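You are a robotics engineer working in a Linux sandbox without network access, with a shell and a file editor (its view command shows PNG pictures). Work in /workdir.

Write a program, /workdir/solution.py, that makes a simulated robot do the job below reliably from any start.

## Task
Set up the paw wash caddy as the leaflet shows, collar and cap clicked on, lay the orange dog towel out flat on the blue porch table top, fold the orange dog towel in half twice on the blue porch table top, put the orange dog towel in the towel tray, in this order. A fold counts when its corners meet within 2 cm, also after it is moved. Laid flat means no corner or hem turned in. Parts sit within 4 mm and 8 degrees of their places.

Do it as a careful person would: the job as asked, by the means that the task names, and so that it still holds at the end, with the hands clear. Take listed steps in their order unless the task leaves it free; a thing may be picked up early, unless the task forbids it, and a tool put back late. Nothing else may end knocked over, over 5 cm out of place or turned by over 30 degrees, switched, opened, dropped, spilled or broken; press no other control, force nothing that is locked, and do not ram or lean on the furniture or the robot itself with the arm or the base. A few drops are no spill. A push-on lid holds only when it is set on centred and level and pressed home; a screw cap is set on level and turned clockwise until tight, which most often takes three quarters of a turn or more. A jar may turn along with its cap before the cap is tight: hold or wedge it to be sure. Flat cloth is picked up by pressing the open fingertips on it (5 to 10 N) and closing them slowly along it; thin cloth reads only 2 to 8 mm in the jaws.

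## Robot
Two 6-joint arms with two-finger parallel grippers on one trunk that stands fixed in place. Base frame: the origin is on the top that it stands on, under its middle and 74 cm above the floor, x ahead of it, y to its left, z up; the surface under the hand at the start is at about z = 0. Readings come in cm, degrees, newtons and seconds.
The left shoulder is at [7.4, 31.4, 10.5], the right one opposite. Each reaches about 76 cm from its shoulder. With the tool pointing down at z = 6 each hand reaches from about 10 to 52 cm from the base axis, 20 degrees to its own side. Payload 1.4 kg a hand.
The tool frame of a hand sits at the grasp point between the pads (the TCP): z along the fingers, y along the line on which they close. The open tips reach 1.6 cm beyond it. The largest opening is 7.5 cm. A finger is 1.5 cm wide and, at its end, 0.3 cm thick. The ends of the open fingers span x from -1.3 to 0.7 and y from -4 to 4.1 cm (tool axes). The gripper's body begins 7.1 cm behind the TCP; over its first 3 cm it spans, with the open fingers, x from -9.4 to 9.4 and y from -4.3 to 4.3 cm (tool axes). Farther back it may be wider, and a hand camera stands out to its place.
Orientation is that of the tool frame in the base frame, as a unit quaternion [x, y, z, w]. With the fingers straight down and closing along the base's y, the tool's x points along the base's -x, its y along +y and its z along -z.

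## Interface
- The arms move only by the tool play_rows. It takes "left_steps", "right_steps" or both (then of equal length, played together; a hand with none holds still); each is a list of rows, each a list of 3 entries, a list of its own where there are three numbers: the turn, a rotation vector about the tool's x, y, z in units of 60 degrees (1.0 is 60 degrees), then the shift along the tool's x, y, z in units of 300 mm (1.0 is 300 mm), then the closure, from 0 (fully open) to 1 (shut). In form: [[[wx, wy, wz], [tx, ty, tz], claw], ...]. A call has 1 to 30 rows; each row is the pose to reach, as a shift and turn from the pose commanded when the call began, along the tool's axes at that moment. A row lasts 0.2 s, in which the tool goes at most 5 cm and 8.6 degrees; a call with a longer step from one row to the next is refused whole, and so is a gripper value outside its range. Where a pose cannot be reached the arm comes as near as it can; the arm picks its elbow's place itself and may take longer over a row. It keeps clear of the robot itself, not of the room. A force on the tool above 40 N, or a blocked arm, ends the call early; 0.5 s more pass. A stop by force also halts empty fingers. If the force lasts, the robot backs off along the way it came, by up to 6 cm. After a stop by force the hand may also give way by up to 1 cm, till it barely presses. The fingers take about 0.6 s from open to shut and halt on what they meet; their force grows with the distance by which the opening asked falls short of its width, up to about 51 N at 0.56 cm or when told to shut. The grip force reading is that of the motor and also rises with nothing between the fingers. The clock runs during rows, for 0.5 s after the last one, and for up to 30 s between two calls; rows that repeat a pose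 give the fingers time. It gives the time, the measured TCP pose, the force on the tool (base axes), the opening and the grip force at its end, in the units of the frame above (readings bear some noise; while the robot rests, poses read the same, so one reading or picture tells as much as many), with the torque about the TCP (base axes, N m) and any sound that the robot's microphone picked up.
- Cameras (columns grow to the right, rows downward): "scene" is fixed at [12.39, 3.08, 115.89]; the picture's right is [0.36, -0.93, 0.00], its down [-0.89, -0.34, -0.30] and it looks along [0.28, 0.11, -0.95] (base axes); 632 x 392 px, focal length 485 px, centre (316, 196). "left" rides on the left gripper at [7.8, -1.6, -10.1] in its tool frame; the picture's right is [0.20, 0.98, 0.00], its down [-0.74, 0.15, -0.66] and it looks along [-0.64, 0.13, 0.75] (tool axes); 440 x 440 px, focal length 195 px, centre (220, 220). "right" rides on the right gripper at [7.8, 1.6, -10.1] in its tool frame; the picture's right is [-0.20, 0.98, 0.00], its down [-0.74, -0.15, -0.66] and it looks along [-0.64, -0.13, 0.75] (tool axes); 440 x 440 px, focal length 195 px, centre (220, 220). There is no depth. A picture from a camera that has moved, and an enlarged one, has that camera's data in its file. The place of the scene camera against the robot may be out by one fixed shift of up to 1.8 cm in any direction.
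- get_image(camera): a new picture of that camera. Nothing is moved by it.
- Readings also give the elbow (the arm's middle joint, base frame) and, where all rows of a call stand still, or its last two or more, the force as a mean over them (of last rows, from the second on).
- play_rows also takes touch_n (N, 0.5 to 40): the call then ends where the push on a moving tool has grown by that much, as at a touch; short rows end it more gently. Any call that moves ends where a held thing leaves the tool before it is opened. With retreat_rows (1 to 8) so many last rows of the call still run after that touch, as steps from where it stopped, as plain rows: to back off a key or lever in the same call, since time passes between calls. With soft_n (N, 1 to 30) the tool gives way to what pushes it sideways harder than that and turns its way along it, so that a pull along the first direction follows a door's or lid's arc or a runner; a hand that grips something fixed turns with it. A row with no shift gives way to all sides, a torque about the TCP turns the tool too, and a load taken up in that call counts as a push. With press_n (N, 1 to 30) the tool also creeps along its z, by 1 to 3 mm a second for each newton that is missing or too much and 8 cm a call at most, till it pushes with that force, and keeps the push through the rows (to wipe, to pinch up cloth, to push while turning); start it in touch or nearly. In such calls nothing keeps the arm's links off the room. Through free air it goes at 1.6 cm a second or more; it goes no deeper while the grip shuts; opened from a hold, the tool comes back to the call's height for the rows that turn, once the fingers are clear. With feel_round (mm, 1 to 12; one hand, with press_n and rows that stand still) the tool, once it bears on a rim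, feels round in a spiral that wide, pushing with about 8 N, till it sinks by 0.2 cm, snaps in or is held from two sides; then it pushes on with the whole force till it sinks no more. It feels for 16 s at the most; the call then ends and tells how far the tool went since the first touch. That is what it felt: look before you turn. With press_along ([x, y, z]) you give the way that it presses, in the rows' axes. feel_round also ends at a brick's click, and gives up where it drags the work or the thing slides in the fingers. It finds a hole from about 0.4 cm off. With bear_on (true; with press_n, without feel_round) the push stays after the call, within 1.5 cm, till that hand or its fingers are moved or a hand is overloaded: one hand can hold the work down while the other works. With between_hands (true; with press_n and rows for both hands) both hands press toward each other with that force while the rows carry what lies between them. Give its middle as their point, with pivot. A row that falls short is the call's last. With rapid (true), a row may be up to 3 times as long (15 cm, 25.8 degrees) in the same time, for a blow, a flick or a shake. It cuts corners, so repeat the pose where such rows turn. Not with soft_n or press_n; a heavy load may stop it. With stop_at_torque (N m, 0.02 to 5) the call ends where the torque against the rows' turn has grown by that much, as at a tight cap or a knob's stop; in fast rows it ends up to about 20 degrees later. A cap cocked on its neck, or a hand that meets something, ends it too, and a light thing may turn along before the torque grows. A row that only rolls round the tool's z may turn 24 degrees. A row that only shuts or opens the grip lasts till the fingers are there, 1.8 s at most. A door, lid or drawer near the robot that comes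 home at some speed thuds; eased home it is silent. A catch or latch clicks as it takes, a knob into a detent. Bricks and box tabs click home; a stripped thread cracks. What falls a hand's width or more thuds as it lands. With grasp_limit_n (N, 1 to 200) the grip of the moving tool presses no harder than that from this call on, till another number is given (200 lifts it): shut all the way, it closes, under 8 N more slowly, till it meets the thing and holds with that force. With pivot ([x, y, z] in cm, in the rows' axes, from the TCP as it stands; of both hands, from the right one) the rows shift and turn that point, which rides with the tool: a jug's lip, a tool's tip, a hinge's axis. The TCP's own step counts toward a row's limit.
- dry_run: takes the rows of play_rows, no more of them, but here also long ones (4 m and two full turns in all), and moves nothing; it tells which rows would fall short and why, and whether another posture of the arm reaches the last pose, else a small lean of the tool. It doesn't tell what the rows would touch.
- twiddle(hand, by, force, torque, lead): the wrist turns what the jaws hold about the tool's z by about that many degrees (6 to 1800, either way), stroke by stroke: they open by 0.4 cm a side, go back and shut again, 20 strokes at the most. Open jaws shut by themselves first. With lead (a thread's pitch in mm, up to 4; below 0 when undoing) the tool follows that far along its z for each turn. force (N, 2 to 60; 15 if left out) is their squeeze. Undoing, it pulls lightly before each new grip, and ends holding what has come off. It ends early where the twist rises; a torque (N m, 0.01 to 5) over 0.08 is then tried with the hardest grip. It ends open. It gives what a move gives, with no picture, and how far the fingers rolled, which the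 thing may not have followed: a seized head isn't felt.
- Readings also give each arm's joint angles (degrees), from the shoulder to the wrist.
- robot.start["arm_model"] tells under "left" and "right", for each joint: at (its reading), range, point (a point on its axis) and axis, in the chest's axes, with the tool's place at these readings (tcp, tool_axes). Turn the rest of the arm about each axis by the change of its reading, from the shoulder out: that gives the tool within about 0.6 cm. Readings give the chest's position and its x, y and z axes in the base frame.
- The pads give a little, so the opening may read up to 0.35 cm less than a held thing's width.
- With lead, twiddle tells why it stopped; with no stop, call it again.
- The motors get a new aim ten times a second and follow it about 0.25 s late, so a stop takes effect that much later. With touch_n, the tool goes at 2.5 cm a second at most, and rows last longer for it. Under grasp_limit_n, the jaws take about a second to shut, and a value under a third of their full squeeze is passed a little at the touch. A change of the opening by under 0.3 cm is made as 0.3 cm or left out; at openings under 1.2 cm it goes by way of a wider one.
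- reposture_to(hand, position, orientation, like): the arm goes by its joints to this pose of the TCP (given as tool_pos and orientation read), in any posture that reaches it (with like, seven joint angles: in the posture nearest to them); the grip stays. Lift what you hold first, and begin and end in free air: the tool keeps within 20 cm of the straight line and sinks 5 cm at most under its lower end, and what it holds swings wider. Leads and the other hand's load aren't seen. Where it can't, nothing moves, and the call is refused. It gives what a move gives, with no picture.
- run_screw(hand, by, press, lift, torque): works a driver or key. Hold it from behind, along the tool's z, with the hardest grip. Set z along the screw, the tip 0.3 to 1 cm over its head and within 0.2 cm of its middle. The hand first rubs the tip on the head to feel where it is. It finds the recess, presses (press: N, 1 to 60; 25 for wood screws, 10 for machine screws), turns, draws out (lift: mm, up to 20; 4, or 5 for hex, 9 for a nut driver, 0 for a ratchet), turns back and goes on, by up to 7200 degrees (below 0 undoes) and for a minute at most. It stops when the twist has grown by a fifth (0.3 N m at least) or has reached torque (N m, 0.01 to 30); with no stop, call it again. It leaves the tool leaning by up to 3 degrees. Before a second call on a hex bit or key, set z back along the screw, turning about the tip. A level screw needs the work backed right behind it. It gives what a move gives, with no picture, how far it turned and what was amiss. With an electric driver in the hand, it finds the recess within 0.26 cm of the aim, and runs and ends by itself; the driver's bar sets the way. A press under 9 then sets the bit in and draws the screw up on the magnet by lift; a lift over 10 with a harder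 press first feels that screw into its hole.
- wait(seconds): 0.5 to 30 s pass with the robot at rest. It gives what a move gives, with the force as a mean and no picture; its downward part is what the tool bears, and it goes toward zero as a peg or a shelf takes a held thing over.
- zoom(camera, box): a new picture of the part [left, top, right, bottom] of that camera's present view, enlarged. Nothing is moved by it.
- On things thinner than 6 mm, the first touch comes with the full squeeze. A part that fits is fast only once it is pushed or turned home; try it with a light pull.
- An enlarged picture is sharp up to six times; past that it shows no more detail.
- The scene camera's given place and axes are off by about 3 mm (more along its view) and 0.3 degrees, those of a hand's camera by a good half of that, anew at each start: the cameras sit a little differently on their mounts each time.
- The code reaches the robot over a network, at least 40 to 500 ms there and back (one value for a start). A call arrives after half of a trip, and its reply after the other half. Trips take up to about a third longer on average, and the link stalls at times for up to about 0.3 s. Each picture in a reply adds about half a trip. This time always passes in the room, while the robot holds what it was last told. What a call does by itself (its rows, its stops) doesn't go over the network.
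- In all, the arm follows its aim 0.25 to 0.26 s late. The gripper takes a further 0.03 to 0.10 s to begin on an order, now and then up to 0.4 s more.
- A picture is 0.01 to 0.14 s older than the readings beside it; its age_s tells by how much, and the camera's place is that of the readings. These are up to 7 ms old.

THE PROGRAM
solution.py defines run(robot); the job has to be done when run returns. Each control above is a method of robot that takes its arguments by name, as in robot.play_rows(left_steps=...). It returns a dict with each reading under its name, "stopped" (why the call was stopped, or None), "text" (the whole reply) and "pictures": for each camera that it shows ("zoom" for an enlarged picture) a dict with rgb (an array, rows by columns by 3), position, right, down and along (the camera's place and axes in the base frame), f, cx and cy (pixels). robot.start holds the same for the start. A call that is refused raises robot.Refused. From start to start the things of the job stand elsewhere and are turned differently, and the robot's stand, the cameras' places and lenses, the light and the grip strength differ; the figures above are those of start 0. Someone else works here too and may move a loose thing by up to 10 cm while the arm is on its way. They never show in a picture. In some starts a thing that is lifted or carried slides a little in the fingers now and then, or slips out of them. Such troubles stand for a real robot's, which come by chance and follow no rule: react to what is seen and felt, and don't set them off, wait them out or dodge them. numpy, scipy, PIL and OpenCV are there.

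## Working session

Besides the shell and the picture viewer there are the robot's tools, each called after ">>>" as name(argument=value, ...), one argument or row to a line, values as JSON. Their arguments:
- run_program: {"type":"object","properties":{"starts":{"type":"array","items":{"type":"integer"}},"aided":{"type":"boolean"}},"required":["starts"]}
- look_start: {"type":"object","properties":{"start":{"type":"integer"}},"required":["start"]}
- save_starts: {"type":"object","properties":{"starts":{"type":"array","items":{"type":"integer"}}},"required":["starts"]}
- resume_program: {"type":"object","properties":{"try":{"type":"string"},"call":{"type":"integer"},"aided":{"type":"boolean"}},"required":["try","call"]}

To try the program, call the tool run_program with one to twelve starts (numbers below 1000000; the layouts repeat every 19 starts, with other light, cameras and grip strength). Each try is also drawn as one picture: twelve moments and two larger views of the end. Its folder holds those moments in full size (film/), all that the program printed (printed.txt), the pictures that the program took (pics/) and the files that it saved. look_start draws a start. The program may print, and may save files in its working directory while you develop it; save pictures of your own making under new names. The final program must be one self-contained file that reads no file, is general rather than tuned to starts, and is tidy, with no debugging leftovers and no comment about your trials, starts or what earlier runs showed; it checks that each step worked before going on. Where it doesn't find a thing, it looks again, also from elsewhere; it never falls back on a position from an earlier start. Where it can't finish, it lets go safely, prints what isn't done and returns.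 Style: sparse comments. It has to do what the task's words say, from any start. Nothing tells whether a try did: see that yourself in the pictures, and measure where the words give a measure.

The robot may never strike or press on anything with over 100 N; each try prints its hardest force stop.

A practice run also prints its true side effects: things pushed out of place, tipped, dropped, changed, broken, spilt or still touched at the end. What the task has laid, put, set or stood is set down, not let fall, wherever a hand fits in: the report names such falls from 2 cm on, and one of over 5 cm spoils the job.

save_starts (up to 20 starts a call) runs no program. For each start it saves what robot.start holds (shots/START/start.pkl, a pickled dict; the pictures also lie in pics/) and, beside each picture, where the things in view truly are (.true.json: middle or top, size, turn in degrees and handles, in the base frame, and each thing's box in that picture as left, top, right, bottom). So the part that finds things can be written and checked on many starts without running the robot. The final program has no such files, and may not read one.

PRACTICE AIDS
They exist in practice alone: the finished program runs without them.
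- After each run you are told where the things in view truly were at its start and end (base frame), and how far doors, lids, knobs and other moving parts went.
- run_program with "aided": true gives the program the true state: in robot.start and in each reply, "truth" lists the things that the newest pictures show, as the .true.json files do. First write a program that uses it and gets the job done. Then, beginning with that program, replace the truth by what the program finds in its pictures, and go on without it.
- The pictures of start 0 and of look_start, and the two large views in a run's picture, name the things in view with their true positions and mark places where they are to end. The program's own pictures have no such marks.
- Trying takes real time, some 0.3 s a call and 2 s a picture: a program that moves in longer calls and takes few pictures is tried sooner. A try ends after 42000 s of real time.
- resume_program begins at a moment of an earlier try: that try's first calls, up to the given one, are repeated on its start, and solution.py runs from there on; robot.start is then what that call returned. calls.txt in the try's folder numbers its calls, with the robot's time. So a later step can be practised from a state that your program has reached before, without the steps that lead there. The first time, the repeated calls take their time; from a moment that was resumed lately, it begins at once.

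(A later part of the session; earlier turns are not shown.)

```bash
cd /workdir && cat src/r_fold.py src/s_run.py
```

```text
# How far from the hem and from the side the cloth is pinned, the slant to the hem, the opening, the hand's tilt,
# the push, and the least that the cloth reads in the jaws.
Scoop = collections.namedtuple('Scoop', 'depth inset slant span tilt force least')
SCOOPS = {1: Scoop(2.65, 3.4, 0, 3.9, 8, 11, 0.2), 2: Scoop(3.0, 4.5, 0, 4.2, 8, 6, 0.33), 4: Scoop(4.6, 0, 33, 5.8, 13, 10, 0.66)}
# The free fingertip's way, as distance beyond the hem and added tilt: it rises as it meets the hem, which then climbs it.
STROKES = {1: [(0.75, 1), (0.3, 1), (-0.05, -6), (-0.05, -14), (-0.4, -22), (-0.75, -24), (-1.1, -22), (-9, -16), (-9, -8)],
           2: [(0.7, 2), (0.15, 4), (-0.4, 6), (-0.9, 8), (-1.4, 10), (-1.95, 12), (-2.5, 14), (-9, 16), (-9, 16)],
           4: [(0.7, 2), (0.15, 3), (-0.25, -4), (-0.6, -11), (-1.0, -16), (-1.5, -16), (-2.1, -10), (-2.7, -3), (-9, 2), (-9, 4)]}
# The second fold shifts the layers against each other; the first one allows for half of that.
SHIFT, SKEW = (0.7, 0.8), (1.4, 1.0)
HAUL, DOWN = (6, 11.5), [(11.5, 11.8), (7, 8.8), (4, 5.8), (2, 3.8), (0, 1.1)]
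BACK, END_Y, TRAY_TILT, TRAIL = 30, 2, 24, 28
TAUT, STUB = 0.2, 1.5
OVER = (1.3, 1.05)
# The second fold's way, as distance from the far end and height: up over the strip, then down.
RISE, FALL = [(33, 7.9), (26, 14.4), (18, 17.4), (12, 14.9)], [(7, 11.2), (3, 7.2), (1, 4.4)]
INTO_TRAY = [(18, 22), (16, 19), (10.5, 15.5), (5, 10), (1.5, 5.5), (0, 2.6)]
# By the number of layers: how far a hem may lie within the outline, and how far beyond the corner aimed at.
LEDGE, BEYOND = {2: 1.9, 4: 2.4}, {2: 1.4, 4: 1.8}
TRAY_AREA = grid((20, 56), (-48, -24), 6, 2.0)


class Folder(Spreader):
    """Folds the flat towel, near hem onto far hem and left end onto right end, and puts it away."""

    def sight_corner(self, arm, guess, a, b, layers, slack=2.5):
        """The corner whose hems run along about a and b, as a camera has it, or None."""
        size = vec(-8 - slack, 8 + slack)
        sheet = Sheet(guess[0] + size, guess[1] + size)
        sheet.red = ((sheet.X - guess) @ a > 0) & ((sheet.X - guess) @ b > 0)
        e = self.cloth_view(arm, guess + 2 * (a + b), 4 + slack)
        rim = sheet.add(e, layers).rim[sheet.sure]
        rim = rim[np.linalg.norm(rim - guess, axis=1) < slack]
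        seen = sheet.corner(rim[np.argmin(rim @ (a + b))], a, b) if len(rim) else None
        dbg('corner', arm and arm.side, guess[:2], None if seen is None else (seen - guess)[:2], 'tip', arm and self.tip(arm))  #DBG
        dbg_corner(e.view, sheet, seen, 0.3 * layers, arm)  #DBG
        return seen

    def refine(self, arm, guess, *how):
        seen = self.sight_corner(arm, guess, *how)
        return guess if seen is None else seen

    def take_hem(self, corners, inward, along, layers):
        """Scoops up a hem beside its corners. Gives how the hands are turned, and each hold as its distances from the hems."""
        depth, inset, slant, span, tilt, force, least = SCOOPS[layers]
        ways = {arm: inward * np.cos(np.radians(slant)) + along[arm] * np.sin(np.radians(slant)) for arm in corners}
        turns = {}
        for arm, c in corners.items():
            options = self.stances(arm, c + inset * along[arm], -ways[arm], tilt, 0 if slant else 20)
            if not options:
                raise Failed(f'the {arm.side} hand cannot reach the hem')
            turns[arm] = options[0][1]

        def grasps():
            return {arm: (c + depth * ways[arm] + inset * along[arm], turns[arm], -ways[arm]) for arm, c in corners.items()}

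        self.hover(grasps(), span, 2.5 if layers == 1 else 7)
        for arm, c in corners.items():
            for camera in (arm, None):
                corners[arm] = self.sight_corner(camera, c, inward, along[arm], layers)
                if corners[arm] is not None:
                    break
            else:
                raise Failed('the corner of the towel is not where it was')
        self.carry({arm: [self.finger_pose(grasp, 1.5 + layers * LAYER, span)] for arm, grasp in grasps().items()}, 2.0)
        pressed = {arm: p - corners[arm] for arm, p in self.pin(grasps(), span, force, 0.3 * layers).items()}
        dbg('holds', *[np.array([inward, along[arm]]) @ p for arm, p in pressed.items()])  #DBG
        strokes = {arm: np.array([(span, 0)] + [(np.clip(p @ ways[arm] + d, 0, span), more) for d, more in STROKES[layers]])
                   for arm, p in pressed.items()}
        self.sweep(grasps(), strokes, 0.3 * layers, least)
        self.snap('shut', corners)  #DBG
        dbg_state(self, 'shut', False)  #DBG
        return turns, {arm: (p @ inward, p @ along[arm]) for arm, p in pressed.items()}

    def drop_hem(self, arms, way, layers):
        """Lets a held hem fall that way; the fingers leave the cloth before the hand moves aside."""
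        span, turns = min(OPEN, SCOOPS[layers].span + 0.6), {arm: arm.pose()[:3, :3] for arm in arms}
        self.snap('down', arms)  #DBG
        dbg_state(self, 'down', False)  #DBG
        self.play({arm: [arm.aim] * 2 for arm in arms}, {arm: 1 - (0.8 + 0.4 * layers) / OPEN for arm in arms})
        dbg('release tilt', *[np.degrees(np.arcsin(-R[:, 2] @ way)) for R in turns.values()])  #DBG
        if min(-R[:, 2] @ way for R in turns.values()) > 0.55:
            self.lead_through({arm: [self.tip(arm) + d * way + z * UP for d, z in ((1.5, 0.3), (span, 1.0))] for arm in arms}, turns, 1.0)
        else:
            self.glide({arm: [self.leaning(arm, self.tip(arm) + d * way + z * UP, turns[arm]) for d, z in ((0.3, 0.7), (span / 2, 1.5))]
                        for arm in arms}, 0.8, span * vec(0.5, 0.7, 0.85, 1))
        self.lead_through({arm: [self.tip(arm) + z * UP for z in (3, 8)] for arm in arms}, turns, 2.0)

    def place_tips(self, goals, turns, speed=1.0):
        """Brings the tips to these points and makes up for what they fall short."""
        aims = dict(goals)
        for attempt in range(2):
            self.lead_through({arm: [p] for arm, p in aims.items()}, turns, speed)
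            off = {arm: goals[arm] - self.tip(arm) for arm in goals}
            dbg('placed', *off.values())  #DBG
            if max(np.linalg.norm(d[:2]) for d in off.values()) < 0.3:
                break
            aims = {arm: aims[arm] + 0.6 * np.clip(off[arm], -1, 1) for arm in goals}

    @staticmethod
    def axes(C):
        """The ways from the near side to the far one, and from the right end to the left one."""
        v = unit(C[0] + C[1] - C[2] - C[3])
        return np.cross(v, UP), v

    def fold_across(self, C):
        """Lifts the near hem till the far one has slid within easy reach, and lays it on that. Gives the corners aimed at."""
        left, right = self.arms
        u, v = self.axes(C)
        along = {arm: -arm.out * v for arm in self.arms}
        turns, holds = self.take_hem({left: C[0], right: C[3]}, u, along, 1)
        half = (np.linalg.norm(C[0] - C[3]) - holds[left][1] - holds[right][1]) / 2 + TAUT
        middle = (self.tip(left) + self.tip(right)) / 2 * [1, 1, 0]
        anchor = self.home - HAUL[0] * ALONG
        self.lead_through({arm: [c + arm.out * half * v for c in (middle + 3 * UP, anchor + HAUL[1] * UP)] for arm in self.arms}, turns, 2.0)
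        far = {arm: anchor + 19 * u + arm.out * LONG / 2 * v for arm in self.arms}

        def look(slack):
            for arm in self.arms:
                far[arm] = self.refine(arm, far[arm], -u, along[arm], 1, slack)

        def route(steps):
            return {arm: [far[arm] + (SKEW[arm is right] - STUB - d) * u + holds[arm][1] * along[arm]
                          + (h + SKEW[arm is right] * d / 24) * UP - SHIFT[arm is right] * (1 - d / 24) * v for d, h in steps]
                    for arm in self.arms}

        look(6.0)
        self.lead_through(route(DOWN[:2]), turns, 1.5)
        look(2.5)
        turns = {arm: about(v, SCOOPS[1].tilt + 10) @ turns[arm] for arm in self.arms}
        self.lead_through(route(DOWN[2:-1]), turns, 1.5)
        look(1.5)
        self.snap('mid', self.arms)  #DBG
        self.place_tips({arm: p[0] for arm, p in route(DOWN[-1:]).items()}, turns)
        self.drop_hem(self.arms, u, 1)
        return far[left], far[right]

    def fold_along(self, C):
        """Draws the strip to the left till the left hand reaches its right end, and lays the left end on that.
        Gives the corner aimed at."""
        arm = self.left
        u, v = self.axes(C)
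        turns, holds = self.take_hem({arm: C[1]}, -v, {arm: -u}, 2)
        a, b = holds[arm]
        start, slide = self.tip(arm) * [1, 1, 0], max(2.5, END_Y - C[2, 1])
        inward = min(0.0, self.outline('caddy')[:, 0].min() - 4.5 - C[1, 0]) * ALONG
        self.lead_through({arm: [start + 2 * v + 2 * UP, start + slide * v + inward + 3 * UP]}, turns, 2.0)
        guess = C[2] + slide * v
        end = self.sight_corner(None, guess, v, -u, 2, 6)
        if end is None:
            self.look_down_on(self.right, guess)
            end = self.sight_corner(self.right, guess, v, -u, 2, 6)
            self.park([self.right], TOWEL_AREA)
        if end is None:
            raise Failed('the end of the towel is not where it was')
        dbg_state(self, 'drag', False)  #DBG
        line = (self.tip(arm) - end + b * u) * [1, 1, 0]
        dbg('a', a, 'a_eff', LONG - np.linalg.norm(line), 'b', b, arm.opening)  #DBG
        turns = {arm: about(UP, heading(line) - heading(v)) @ turns[arm]}
        u, v = np.cross(unit(line), UP), unit(line)

        def route(steps):
            return {arm: [end + (a + d - OVER[1]) * v - (b + OVER[0]) * u + h * UP for d, h in steps]}

        self.lead_through(route(RISE), turns, 2.0)
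        end = self.refine(arm, end, v, -u, 2)
        turns = {arm: about(u, SCOOPS[2].tilt + BACK) @ turns[arm]}
        self.lead_through(route(RISE[-1:] + FALL[:2]), turns, 1.5)
        end = self.refine(arm, end, v, -u, 2, 1.5)
        self.lead_through(route(FALL[2:]), turns, 1.5)
        self.place_tips({arm: route([(0, 1.9)])[arm][0]}, turns)
        self.drop_hem([arm], -v, 2)
        return [end]

    def stow(self, C):
        """Takes the folded towel by its four corners, turns it a quarter and lays it down into the tray."""
        arm = self.right
        if self.moved('tray'):
            self.fence_tray()
        u, v = self.axes(C)
        turns, holds = self.take_hem({arm: C[2]}, v, {arm: -u}, 4)
        (a, b), p, R = holds[arm], self.tip(arm) * [1, 1, 0], turns[arm]
        tray = self.place('tray')
        swing = wrap(heading(tray[:3, 0] * np.sign(tray[0, 0])) - heading(v))
        S, trail, way = about(UP, swing), about(UP, TRAIL) @ v, about(UP, SCOOPS[4].slant) @ v
        goal = tray[:3, 3] * [1, 1, 0] + S @ ((a - LONG / 4) * v + (SHORT / 4 - b) * u)
        here, there = p + 8 * trail + 25 * UP, goal + INTO_TRAY[0][0] * S @ trail + 25 * UP
        self.lead_through({arm: [p + 5 * UP, p + 2 * trail + 13 * UP, here]}, turns, 1.5)
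        dbg_state(self, 'hang', False); dbg('opening', arm.opening)  #DBG
        self.carry({arm: [self.leaning(arm, here + t * (there - here), about(UP, t * swing) @ R) for t in (0.25, 0.5, 0.75, 1)]}, 2.0)
        self.lead_through({arm: [goal + d * S @ trail + h * UP for d, h in INTO_TRAY]},
                          {arm: S @ about(square_to(way), TRAY_TILT) @ R}, 1.2)
        dbg('opening', arm.opening)  #DBG
        self.drop_hem([arm], -S @ way, 4)

    def is_stowed(self):
        sheet = self.see_towel(4, TRAY_AREA)
        inside = np.abs(apply(inv(self.place('tray')), sheet.rim)[:, :2]) < Tray.half
        dbg('stowed?', inside.all(1).mean(), sheet.area, sheet.box()[:, :2].round(1).tolist())  #DBG
        return inside.all(1).mean() > 0.9 and sheet.area < 1.3 * LONG * SHORT / 4

    def is_true(self, sheet, aims, layers, leeway):
        """Tells if a fold came out true: no hem lies far within the outline, and none far beyond the corners aimed at."""
        if not sheet.is_folded(LONG * 2 / layers, SHORT / 2):
            return False
        beyond = max(np.linalg.norm(sheet.corners() - p, axis=1).min() for p in aims)
        dbg('true?', layers, *[min(sheet.corners() - p, key=np.linalg.norm)[:2] for p in aims], 'beyond', round(beyond, 2), 'ledge', round(sheet.ledge(), 2))  #DBG
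        return beyond < BEYOND[layers] + leeway and sheet.ledge() < LEDGE[layers] + leeway

    def step(self, move, sheet, layers):
        """Makes a move on the folded towel, again if that was missed and the towel still lies as it did."""
        ledge = sheet.ledge()
        for attempt in range(4):
            try:
                return move(sheet.corners())
            except Failed as why:
                print('Folding the towel goes on after this:', why)
                dbg('FAILED', why)  #DBG
            sheet = self.see_towel(layers)
            dbg_state(self, 'again')  #DBG
            if not sheet.is_folded(LONG * 2 / layers, SHORT / 2) or sheet.ledge() > max(ledge + 0.3, LEDGE[layers]):
                break
        raise Failed('the fold has come undone')

    def fold_and_stow(self, sheet, leeway):
        aims = self.fold_across(sheet.corners())
        sheet = self.see_towel(2)
        dbg_state(self, 'half'); dbg_keep(self, 'half')  #DBG
        if not self.is_true(sheet, aims, 2, leeway):
            raise Failed('the corners of the first fold do not meet')
        self.done.append(STEPS[2])
        aims = self.step(self.fold_along, sheet, 2)
        sheet = self.see_towel(4)
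        dbg_state(self, 'quarter'); dbg_keep(self, 'quarter')  #DBG
        if not self.is_true(sheet, aims, 4, leeway):
            raise Failed('the corners of the second fold do not meet')
        self.done.append(STEPS[3])
        self.step(self.stow, sheet, 4)
        stowed = self.is_stowed()
        dbg_state(self, 'tray')  #DBG
        if not stowed:
            raise Failed('the towel does not lie folded in the tray')
        self.done.append(STEPS[4])

    def put_towel_away(self):
        """Takes the towel through its steps; where one has not worked, it is laid flat again."""
        self.choose_place()
        for attempt in range(10):
            del self.done[1:]
            sheet = self.spread()
            self.done.append(STEPS[1])
            dbg_state(self, 'flat'); dbg_keep(self, 'flat')  #DBG
            try:
                return self.fold_and_stow(sheet, 0.15 * max(0, attempt - 3))
            except Failed as why:
                print('Folding the towel begins again after this:', why)
                dbg('FAILED', why)  #DBG
        raise Failed('the towel did not stay folded')
STEPS = ['setting up the caddy', 'laying the towel flat', 'the first fold', 'the second fold', 'putting the towel in the tray']


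def give_up(worker):
    """Sets down whatever the hands still hold and lifts them clear."""
    try:
        if worker.holds():
            worker.set_down()
        worker.hold(None, None)
        worker.free_hands()
    except Failed as why:
        print('The hands could not be cleared:', why)


def run(robot):
    worker = Folder(robot)
    try:
        worker.ready_left()
        worker.assemble()
        worker.done.append(STEPS[0])
        worker.ready_right()
        dbg_keep(worker, 'both')  #DBG
        worker.put_towel_away()
        print('Done:', ', '.join(worker.done))
    except Exception as why:
        print('Stopped:', why)
        import traceback; dbg('STOPPED', traceback.format_exc())  #DBG
        print('Not done:', ', '.join(step for step in STEPS if step not in worker.done))
        give_up(worker)
```

```bash
cd /workdir && cat src/p_cloth.py src/q_spread.py
```

```text
SPAN = 4.0
TOWEL_AREA = grid((20, 56), (-26, 22), 6, 2.0)


class Draper(Fitter):
    """Moves that handle cloth."""
    dice = np.random.default_rng(0)

    def tip(self, arm):
        T = arm.pose()
        return T[:3, 3] - tip_pose(np.zeros(3), T[:3, :3])[:3, 3]

    def leaning(self, arm, p, R, near=None):
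        """The pose with the tips at p that leans out from the turn R no more than its reach needs."""
        axis = np.cross(toward(arm.bearing(p)), UP)
        for lean in range(0, 100, 2):
            T = tip_pose(p, about(axis, lean) @ R)
            if arm.ik(T, near, margin=6) is not None:
                return T
        raise Failed(f'the {arm.side} hand cannot reach {np.round(p)}')

    def stances(self, arm, p, across, tilt, slack=20):
        """Turns of the hand for a pinch at p whose jaws close along `across`, best first: (rating, R)."""
        out = []
        for off in range(-slack, slack + 1, 10):
            for yaw in heading(across) + off + vec(90, -90):
                for pitch in (0, 8, -8, 16, -16, 24, 32, 38) if abs(wrap(yaw - arm.bearing(p))) < 115 else ():
                    R = about(np.cross(UP, toward(heading(across) + off)), tilt) @ hand_pose(p, yaw, pitch)[:3, :3]
                    q = arm.ik(tip_pose(p * [1, 1, 0], R), margin=8)
                    high = None if q is None else arm.ik(tip_pose(vec(p[0], p[1], 4), R), q, margin=4)
                    if high is not None:
                        room = self.clear(arm, [q], 4.0, ['towel'])
                        out.append((min(room, 1.5) - 3 * max(0, 0.5 - room) - 0.02 * abs(off) - 0.008 * abs(pitch)
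                                    - 0.002 * abs(q[5]), R))
        return sorted(out, key=lambda o: -o[0])

    @staticmethod
    def finger_pose(grasp, z, opening):
        """grasp: (point, turn, way). One fingertip is over that point; the other lies that way, not under the top."""
        p, R, way = grasp
        jaw = R[:, 1] * np.sign(R[:, 1] @ way) * opening
        return tip_pose(vec(p[0], p[1], max(z, -jaw[2])) + jaw / 2, R)

    def hover(self, grasps, span, z):
        for arm, (p, R, way) in grasps.items():
            self.travel(arm, arm.ik(self.leaning(arm, vec(p[0], p[1], 9) + way * span / 2, R)), 1 - span / OPEN)
        self.carry({arm: [self.finger_pose(grasp, z, span)] for arm, grasp in grasps.items()}, 2.0)

    def pin(self, grasps, span, force, top):
        """Presses one fingertip of each hand on the cloth. Gives the points pressed."""
        self.glide({arm: [self.finger_pose(grasp, top - 0.1, span)] for arm, grasp in grasps.items()}, 0.7)
        push = {arm: arm.strain(arm.q, self.tip(arm), -force * UP) for arm in grasps}
        self.play({arm: [arm.aim + t * push[arm] for t in (0.3, 0.6, 1)] for arm in grasps})
        return {arm: self.tip(arm) - R[:, 1] * np.sign(R[:, 1] @ way) * span / 2 for arm, (_, R, way) in grasps.items()}

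    def sweep(self, grasps, strokes, top, least):
        """Sweeps the free fingertips up to the pressing ones. strokes: rows of opening and of tilt added to the hand's."""
        rows, done = {}, 1
        for arm, (p, R, way) in grasps.items():
            for share in (1, 0.85, 0.7, 0.5, 0):
                q = [arm.ik(self.finger_pose((p, about(square_to(way), share * tilt) @ R, way), top, max(width, 0.5)), arm.q, -3)
                     for width, tilt in strokes[arm]]
                if all(x is not None for x in q):
                    break
            else:
                raise Failed(f'the {arm.side} hand cannot reach the towel')
            dbg('share', share)  #DBG
            rows[arm] = [arm.aim + x - q[0] for x in q + 2 * q[-1:]]
        for lead_in in (0, 3, 3):
            todo = {arm: [*np.linspace(arm.aim, rows[arm][done], lead_in + 2)[1:-1], *rows[arm][done:]] for arm in grasps}
            widths = {arm: np.r_[[strokes[arm][done, 0]] * lead_in, strokes[arm][done:, 0]] for arm in grasps}
            if 'left the tool' not in (self.play(todo, {arm: 1 - widths[arm] / OPEN for arm in grasps})['stopped'] or ''):
                break
            done = max(1, min(np.sum(strokes[arm][:, 0] > arm.opening) for arm in grasps))
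        dbg('shut', *[np.r_[self.tip(a) - grasps[a][0], a.opening, _STATE['reply'][a.side + '_gripper_force']] for a in grasps])  #DBG
        self.play({arm: [arm.q + t * (arm.aim - arm.q) for t in (0.5, 0, 0)] for arm in grasps}, {arm: 1 for arm in grasps})
        dbg('grip', *[a.opening for a in grasps])  #DBG
        if min(arm.opening for arm in grasps) < least:
            self.let_go({arm: grasp[2] for arm, grasp in grasps.items()}, max(s[0, 0] for s in strokes.values()))
            raise Failed('the fingers missed the towel')

    def pinch(self, grasps):
        """Picks up a pleat of flat cloth."""
        pressed = self.pin(grasps, SPAN, 8.0, 0.3)
        dbg('pressed', *[np.r_[pressed[a] - grasps[a][0], a.force[2]] for a in grasps])  #DBG
        self.sweep(grasps, {arm: np.linspace((SPAN, 0), (0, 8), 9) for arm in grasps}, 0.3, 0.22)

    def snap(self, name, arms):  #DBG
        for arm in arms:  #DBG
            dbg_img(name + '_' + arm.side, self.look(arm, self.tip(arm), 4.5).rgb)  #DBG

    @staticmethod
    def has_cloth(arm):
        return arm.claw > 0.95 and arm.opening > 0.1

    def carry(self, routes, speed=2.5):
        """Moves the hands through their lists of poses, also on after a layer has slid out of a pinch."""
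        first = next(iter(routes))
        holding = [arm for arm in routes if self.has_cloth(arm)]
        for attempt in range(3):
            P = np.array([T[:3, 3] for T in [first.pose()] + routes[first]])
            stopped = self.glide(routes, speed)['stopped']
            if not all(self.has_cloth(arm) for arm in holding):
                raise Failed('the towel slipped out of the fingers')
            if not stopped:
                return
            if 'left the tool' not in stopped:
                break
            far = np.linalg.norm(P - first.pose()[:3, 3], axis=1)
            leg = np.argmin(far[:-1] + far[1:] - np.linalg.norm(np.diff(P, axis=0), axis=1))
            routes = {arm: poses[leg:] for arm, poses in routes.items()}
        raise Failed(f'a hand was stopped: {stopped}')

    def glide(self, routes, speed, openings=None):
        """Moves the hands together through their lists of poses. openings: of the jaws, row by row."""
        for arm in routes:
            if not arm.synced:
                self.sync(arm)
        paths, last = {arm: [] for arm in routes}, {arm: arm.q for arm in routes}
        for goals in zip(*routes.values()):
            legs = {arm: (arm.pose(last[arm]), T) for arm, T in zip(routes, goals)}
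            n = int(max(max(far / speed, angle / 5) for far, angle in (gap(*leg) for leg in legs.values()))) + 1
            for arm, leg in legs.items():
                for t in np.arange(1, n + 1) / n:
                    last[arm] = self.line(arm, [blend(*leg, t)], 99, last[arm])[-1]
                    paths[arm].append(last[arm])
        aims = {arm: [arm.aim] + self.lead(arm, path) for arm, path in paths.items()}
        rows = {arm: [] for arm in routes}
        for k in range(1, len(aims[arm])):
            n = int(max(max(far / 4.8, angle / 8) for far, angle in
                        (gap(arm.chain(q[k - 1])[0], arm.chain(q[k])[0]) for arm, q in aims.items()))) + 1
            for arm, q in aims.items():
                rows[arm] += [q[k - 1] + (q[k] - q[k - 1]) * t / n for t in range(1, n + 1)]
        if openings is None:
            return self.play(rows)
        return self.play({arm: r + r[-1:] * (len(openings) - len(r)) for arm, r in rows.items()},
                         {arm: 1 - openings / OPEN for arm in rows})

    def lead_through(self, routes, turns, speed=2.5):
        """routes: {arm: points for the tips}; turns: {arm: how the hand is turned, if it can be}."""
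        self.carry({arm: [self.leaning(arm, p, turns[arm]) for p in points] for arm, points in routes.items()}, speed)

    def let_go(self, ways, span=SPAN):
        """Opens each hand by moving only the finger that lies its way from the other, and lifts it."""
        aside = {arm: [self.leaning(arm, self.tip(arm) + way * span / 2, arm.pose()[:3, :3])] for arm, way in ways.items()}
        self.glide(aside, span / 7.9, span * vec(0, 0.3, 0.55, 0.8, 1))
        self.lead_through({arm: [self.tip(arm) + z * UP for z in (3, 9)] for arm in ways},
                          {arm: arm.pose()[:3, :3] for arm in ways}, 2.0)

    def withdraw(self, arm):
        """Opens a hand where it is and lifts it."""
        if not arm.synced:
            self.sync(arm)
        if arm.opening < SPAN - 1:
            self.grip(arm, SPAN)
        if self.tip(arm)[2] < 7:
            self.follow(arm, [self.upward(arm, arm.q, arm.pose()[2, 3] + z) for z in (3, 6, 9)], 2.0)

    def free_hands(self):
        """Lays down what the hands still hold, well within the table, and lifts them."""
        holding = [arm for arm in self.arms if self.has_cloth(arm)]
        for arm in self.arms:
            if arm not in holding:
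                self.withdraw(arm)
                if holding:
                    self.park([arm], TOWEL_AREA)
        if not holding:
            return
        x = self.home[0] + (22 if np.mean([self.tip(arm)[0] for arm in holding]) < self.home[0] + 15 else 7)
        paths = {}
        for arm in holding:
            if not arm.synced:
                self.sync(arm)
            goal = vec(x, arm.out * np.clip(arm.out * self.tip(arm)[1], 13 if holding[1:] else 9, 14), 0)
            R = hand_pose(goal, arm.bearing(goal), 15)[:3, :3]
            paths[arm] = self.split(arm, [arm.ik(self.leaning(arm, goal + z * UP, R)) for z in (8, 1.5)], 2.0)
        self.play(paths)
        for arm in holding:
            self.withdraw(arm)

    def cloth_view(self, arm=None, at=None, pad=0.0):
        """Evidence in which whatever may hide the towel counts as unknown."""
        e = self.evidence(arm, at, pad)
        for name in self.marks if arm is None else ():
            top = self.outline(name)
            cv2.fillConvexPoly(e.free, cv2.convexHull(e.view.project(np.vstack([top, top * [1, 1, 0]])).astype(np.int32)), 0)
        e.free = np.maximum(e.free, cv2.dilate(e.maps['red'], np.ones((3, 3))) > 0.9)
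        e.free[[0, -1]], e.free[:, [0, -1]] = 0, 0
        for name in self.filled:
            e.explain(PARTS[name], self.places[name])
        return e

    def look_down_on(self, arm, p):
        over = p + 15 * UP - 3 * toward(arm.bearing(p))
        self.travel(arm, arm.ik(self.leaning(arm, over, hand_pose(p, arm.bearing(p), 0)[:3, :3])))

    def see_towel(self, layers=1, area=TOWEL_AREA):
        """The towel's outline, from the scene camera and, where that can't see it, from the hands."""
        self.free_hands()
        self.park(self.arms, area)
        e = self.cloth_view(None, area, 3)
        sheet = Sheet((10, 66), (-56, 56)).add(e, layers)
        if not sheet.sure.all() or sheet.area < 100:
            sheet.add(self.cloth_view(), layers)
        for arm in self.arms:
            doubt = sheet.rim[~sheet.sure & (arm.out * sheet.rim[:, 1] > 0)]
            if len(doubt) > 10 or sheet.area < 100:
                self.look_down_on(arm, doubt.mean(0) if sheet.area > 100 else vec(34, 22 * arm.out, 0))
                sheet.add(self.cloth_view(arm), layers)
                self.park([arm], area)
        dbg_sheet(self, sheet, e)  #DBG
        if sheet.area < 100:
            raise Failed('the towel was not found')
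        return sheet
ALONG, ACROSS = vec(1, 0, 0), vec(0, 1, 0)
HANG = 30.0
THICK = 0.58
TILT = -1.5


class Spreader(Draper):
    """Lays the towel out flat: again and again it is lifted by two corners, pulled taut and laid down."""

    def choose_place(self):
        """The middle of the flat towel's near hem: by the table's edge, between the caddy and the tray."""
        self.park(self.arms, TOWEL_AREA)
        X = grid((8, 34), (-20, 20), 0.25).reshape(161, -1, 3)
        t = sample(tints(self.look().rgb), self.cameras['scene'].at(self.survey.scene()).project(X)) - self.tables['scene']
        on_top = np.median(t[..., 1] - t[..., 0], 0) > -0.2
        self.edge = X[0, np.argmax(ndimage.minimum_filter1d(on_top, 9, origin=-4)), 0]
        between = (self.outline('caddy')[:, 1].min() + self.outline('tray')[:, 1].max()) / 2
        self.home = vec(np.clip(self.edge + 2.5, 20.5, 26), between, 0)
        dbg('edge', self.edge, self.home)  #DBG
        self.posts['towel'] = (37, 0, 32, 5.5)

    def lay_route(self, outward, margin, half):
        """Where the middle between the hands passes: first where the towel is pulled taut, then down to the top."""
        if outward:
            start = vec(max(24, self.home[0] + 1.5), self.home[1], 0)
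            return [start + x * ALONG + z * UP for x, z in ((8, HANG - 1), (0, 27), (1, 21), (12, 11), (22, 3), (27.5, 0.9))]
        start = self.home + 31 * ALONG
        end = self.home + margin * ALONG + max(0.0, half + 4 - LONG / 2) * ACROSS
        return [start + t * (end - start) + z * UP for t, z in ((0, HANG), (0.03, 22), (0.45, 11), (0.8, 3), (1, 0.9))]

    def apart(self, poses):
        """The least distance between the two arms with the hands at these poses."""
        postures = {arm: arm.ik(T, margin=0) for arm, T in poses.items()}
        (a, r), (b, s) = (join(self.hand(arm, q, SPAN), arm.links(q)) for arm, q in postures.items())
        return (np.linalg.norm(a[:, None] - b, axis=2) - r[:, None] - s).min()

    def can_lay(self, arm, R, outward):
        """Tells if the hand, turned by R, gets along the route and keeps clear of things at its end."""
        route = [c + arm.out * 18.5 * ACROSS for c in self.lay_route(outward, 3, 18.5)]
        if any(abs(wrap(heading(-R[:, 0]) - arm.bearing(p))) > 100 for p in route):
            return False
        try:
            path = [arm.ik(self.leaning(arm, p, R)) for p in route[:2] + route[-2:]]
        except Failed:
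            return False
        return self.clear(arm, path, 2.0, ['towel']) > 0.3

    def hanging(self, stops, turns):
        """Poses for both hands. stops: (middle, half the distance of the hands, how far their line is still to turn)."""
        return {arm: [self.leaning(arm, c + arm.out * h * toward(90 - a), about(UP, -a) @ turns[arm]) for c, h, a in stops]
                for arm in self.arms}

    def lift_route(self, tips, outward):
        """The stops from these two points of the towel up to where it is pulled taut."""
        middle, line = tips.mean(0), tips[0] - tips[1]
        half, swing = np.hypot(*line[:2]) / 2, 90 - heading(line)
        top = self.lay_route(outward, 0, half)[0]
        away = max(0.0, 27 - tips[:, 0].min()) * ALONG
        lifted = middle + away + (HANG - 6) * UP
        return ([(c, half, swing) for c in (middle + 4 * UP, middle + 0.7 * away + 14 * UP, lifted)]
                + [(lifted + t * (top - lifted), half, (1 - t) * swing) for t in (0.33, 0.67, 1)])

    def plan_lift(self, sheet, ends, whim):
        """Pinches at these two corners from which the towel can be laid, or None."""
        ends = sorted(ends, key=lambda p: -p[1])
        far, v = np.linalg.norm(ends[0] - ends[1]), unit(ends[0] - ends[1])
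        outward = (sheet.middle - ends[0]) @ square_to(v) > 4 and far < LONG + 2
        grasps, turns = {}, {}
        for arm, tip in zip(self.arms, ends):
            options = []
            for off in sorted((0, 20, -20, 45, -45, 70, -70), key=lambda a: abs(a) + 100 * whim * self.dice.normal()):
                way = toward(heading(arm.out * v) + off)
                p = sheet.pinch_spot(tip, way, SPAN, self.edge + 2)
                for rating, R in [] if p is None else self.stances(arm, p + SPAN / 2 * way, way, TILT, 0)[:4]:
                    level = hand_pose(p, heading(-R[:, 0]) + 90 - heading(v), 0)[:3, :3]
                    if self.can_lay(arm, level, outward):
                        options.append((rating - 0.012 * abs(off) - 0.3 * np.linalg.norm(p + SPAN / 2 * way - tip), (p, R, way), level))
                        break
                if options and max(o[0] for o in options) > 0.2 - 2 * whim:
                    break
            if not options or max(o[0] for o in options) < -2.5:
                return None
            _, grasps[arm], turns[arm] = max(options, key=lambda o: o[0])
        stops = self.lift_route(np.array([p for p, _, _ in grasps.values()]), outward)
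        try:
            poses = self.hanging(stops + [(self.lay_route(outward, 5, 0)[-1], stops[0][1] + 1, 0)], turns)
        except Failed:
            return None
        if min(self.apart(dict(zip(poses, pair))) for pair in zip(*poses.values())) < 4.5:
            return None
        return grasps, turns, outward

    def hang_and_lay(self, grasps, turns, outward, margin):
        """Gives how thick the cloth was in each hand."""
        left, right = self.arms
        self.hover(grasps, SPAN, 2.5)
        self.pinch(grasps)
        thickness = {arm: arm.opening for arm in self.arms}
        stops = self.lift_route(np.array([self.tip(left), self.tip(right)]), outward)
        top, half, swing = stops[-1][0], stops[0][1], stops[0][2]
        self.carry(self.hanging(stops, turns), 3.5)
        while half < 22:
            asked = half + 1.8
            self.carry(self.hanging([(top, asked, 0)], turns), 1.0)
            half = (self.tip(left) - self.tip(right))[1] / 2
            dbg('stretch', round(asked, 1), round(half, 1), left.force[1], right.force[1], left.opening, right.opening)  #DBG
            if half < asked - 0.8:
                break
        half = min(half - 0.5, 19) if outward else half - 0.5
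        self.carry(self.hanging([(c, half, 0) for c in self.lay_route(outward, margin, half)[1:]], turns), 2.8)
        self.let_go({arm: about(UP, swing) @ grasps[arm][2] for arm in self.arms})
        return thickness

    def lies_ready(self, sheet):
        if not sheet.is_flat():
            return False
        near = sheet.corners()[[0, 3]] - self.home - np.outer([1, -1], LONG / 2 * ACROSS)
        return -2 < near[:, 0].min() and near[:, 0].max() < 10 and np.ptp(near[:, 0]) < 4 and np.abs(near[:, 1]).max() < 2.8

    def fetch(self, sheet):
        """Lifts the towel by one corner and draws it out where both hands reach it."""
        options = []
        for (tip, _, _), arm, way in itertools.product(sheet.tips(), self.arms, map(toward, range(0, 360, 45))):
            p = sheet.pinch_spot(tip, way, SPAN, self.edge + 2)
            for rating, R in [] if p is None else self.stances(arm, p + SPAN / 2 * way, way, TILT, 0)[:1]:
                options.append((rating + 0.05 * np.linalg.norm(p - sheet.middle) - 0.3 * np.linalg.norm(p - tip), arm, (p, R, way)))
        if not options:
            raise Failed('the towel is out of reach')
        _, arm, grasp = max(options, key=lambda o: o[0])
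        self.hover({arm: grasp}, SPAN, 2.5)
        self.pinch({arm: grasp})
        top = self.home + 26 * ALONG - 4 * arm.out * ACROSS + HANG * UP
        away = max(0.0, 27 - grasp[0][0]) * ALONG
        self.lead_through({arm: [grasp[0] + t * away + z * UP for t, z in ((0, 4), (0.7, 14), (1, HANG - 6))]}, {arm: grasp[1]}, 3.0)
        self.lead_through({arm: [top]}, {arm: hand_pose(top, arm.bearing(top), 0)[:3, :3]}, 3.0)
        self.free_hands()

    def next_lift(self, sheet, shunned, whim):
        """Lifts the towel by the best two corners in reach. shunned: spots that did no good, each with its weight."""
        def blame(p):
            return sum(weight for spot, weight in shunned if np.linalg.norm(spot - p) < 5)

        pairs = [(rating + whim * self.dice.normal() - blame(p) - blame(q), sorted((p, q), key=lambda c: -c[1]))
                 for rating, p, q in sheet.pairs()]
        for rating, ends in sorted(pairs, key=lambda o: -o[0])[:10]:
            plan = self.plan_lift(sheet, ends, min(0.5, max(map(blame, ends))))
            dbg('pair', round(rating, 1), *ends, np.linalg.norm(ends[0] - ends[1]), plan and ('outward' if plan[2] else 'toward'))  #DBG
            if plan:
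                owed = [blame(p) for p in ends]
                shunned += [(p, 0.3) for p in ends]
                thickness = self.hang_and_lay(*plan, 3 if rating > 6.5 else 5)
                shunned[:] = [(self.tip(arm) * [1, 1, 0] + arm.out * ACROSS, 0.7 * old + (0.9 if thickness[arm] > THICK else 0.25))
                              for arm, old in zip(self.arms, owed)]
                return
        shunned.clear()
        self.fetch(sheet)

    def spread(self):
        shunned = []
        for attempt in range(30):
            try:
                sheet = self.see_towel()
                if self.lies_ready(sheet):
                    return sheet
                dbg_keep(self, 'spread')  #DBG
                self.next_lift(sheet, shunned, np.clip(0.12 * (attempt - 4), 0, 0.8))
            except Failed as why:
                print('Spreading the towel goes on after this:', why)
                dbg('FAILED', why)  #DBG
        raise Failed('the towel does not lie flat')
```

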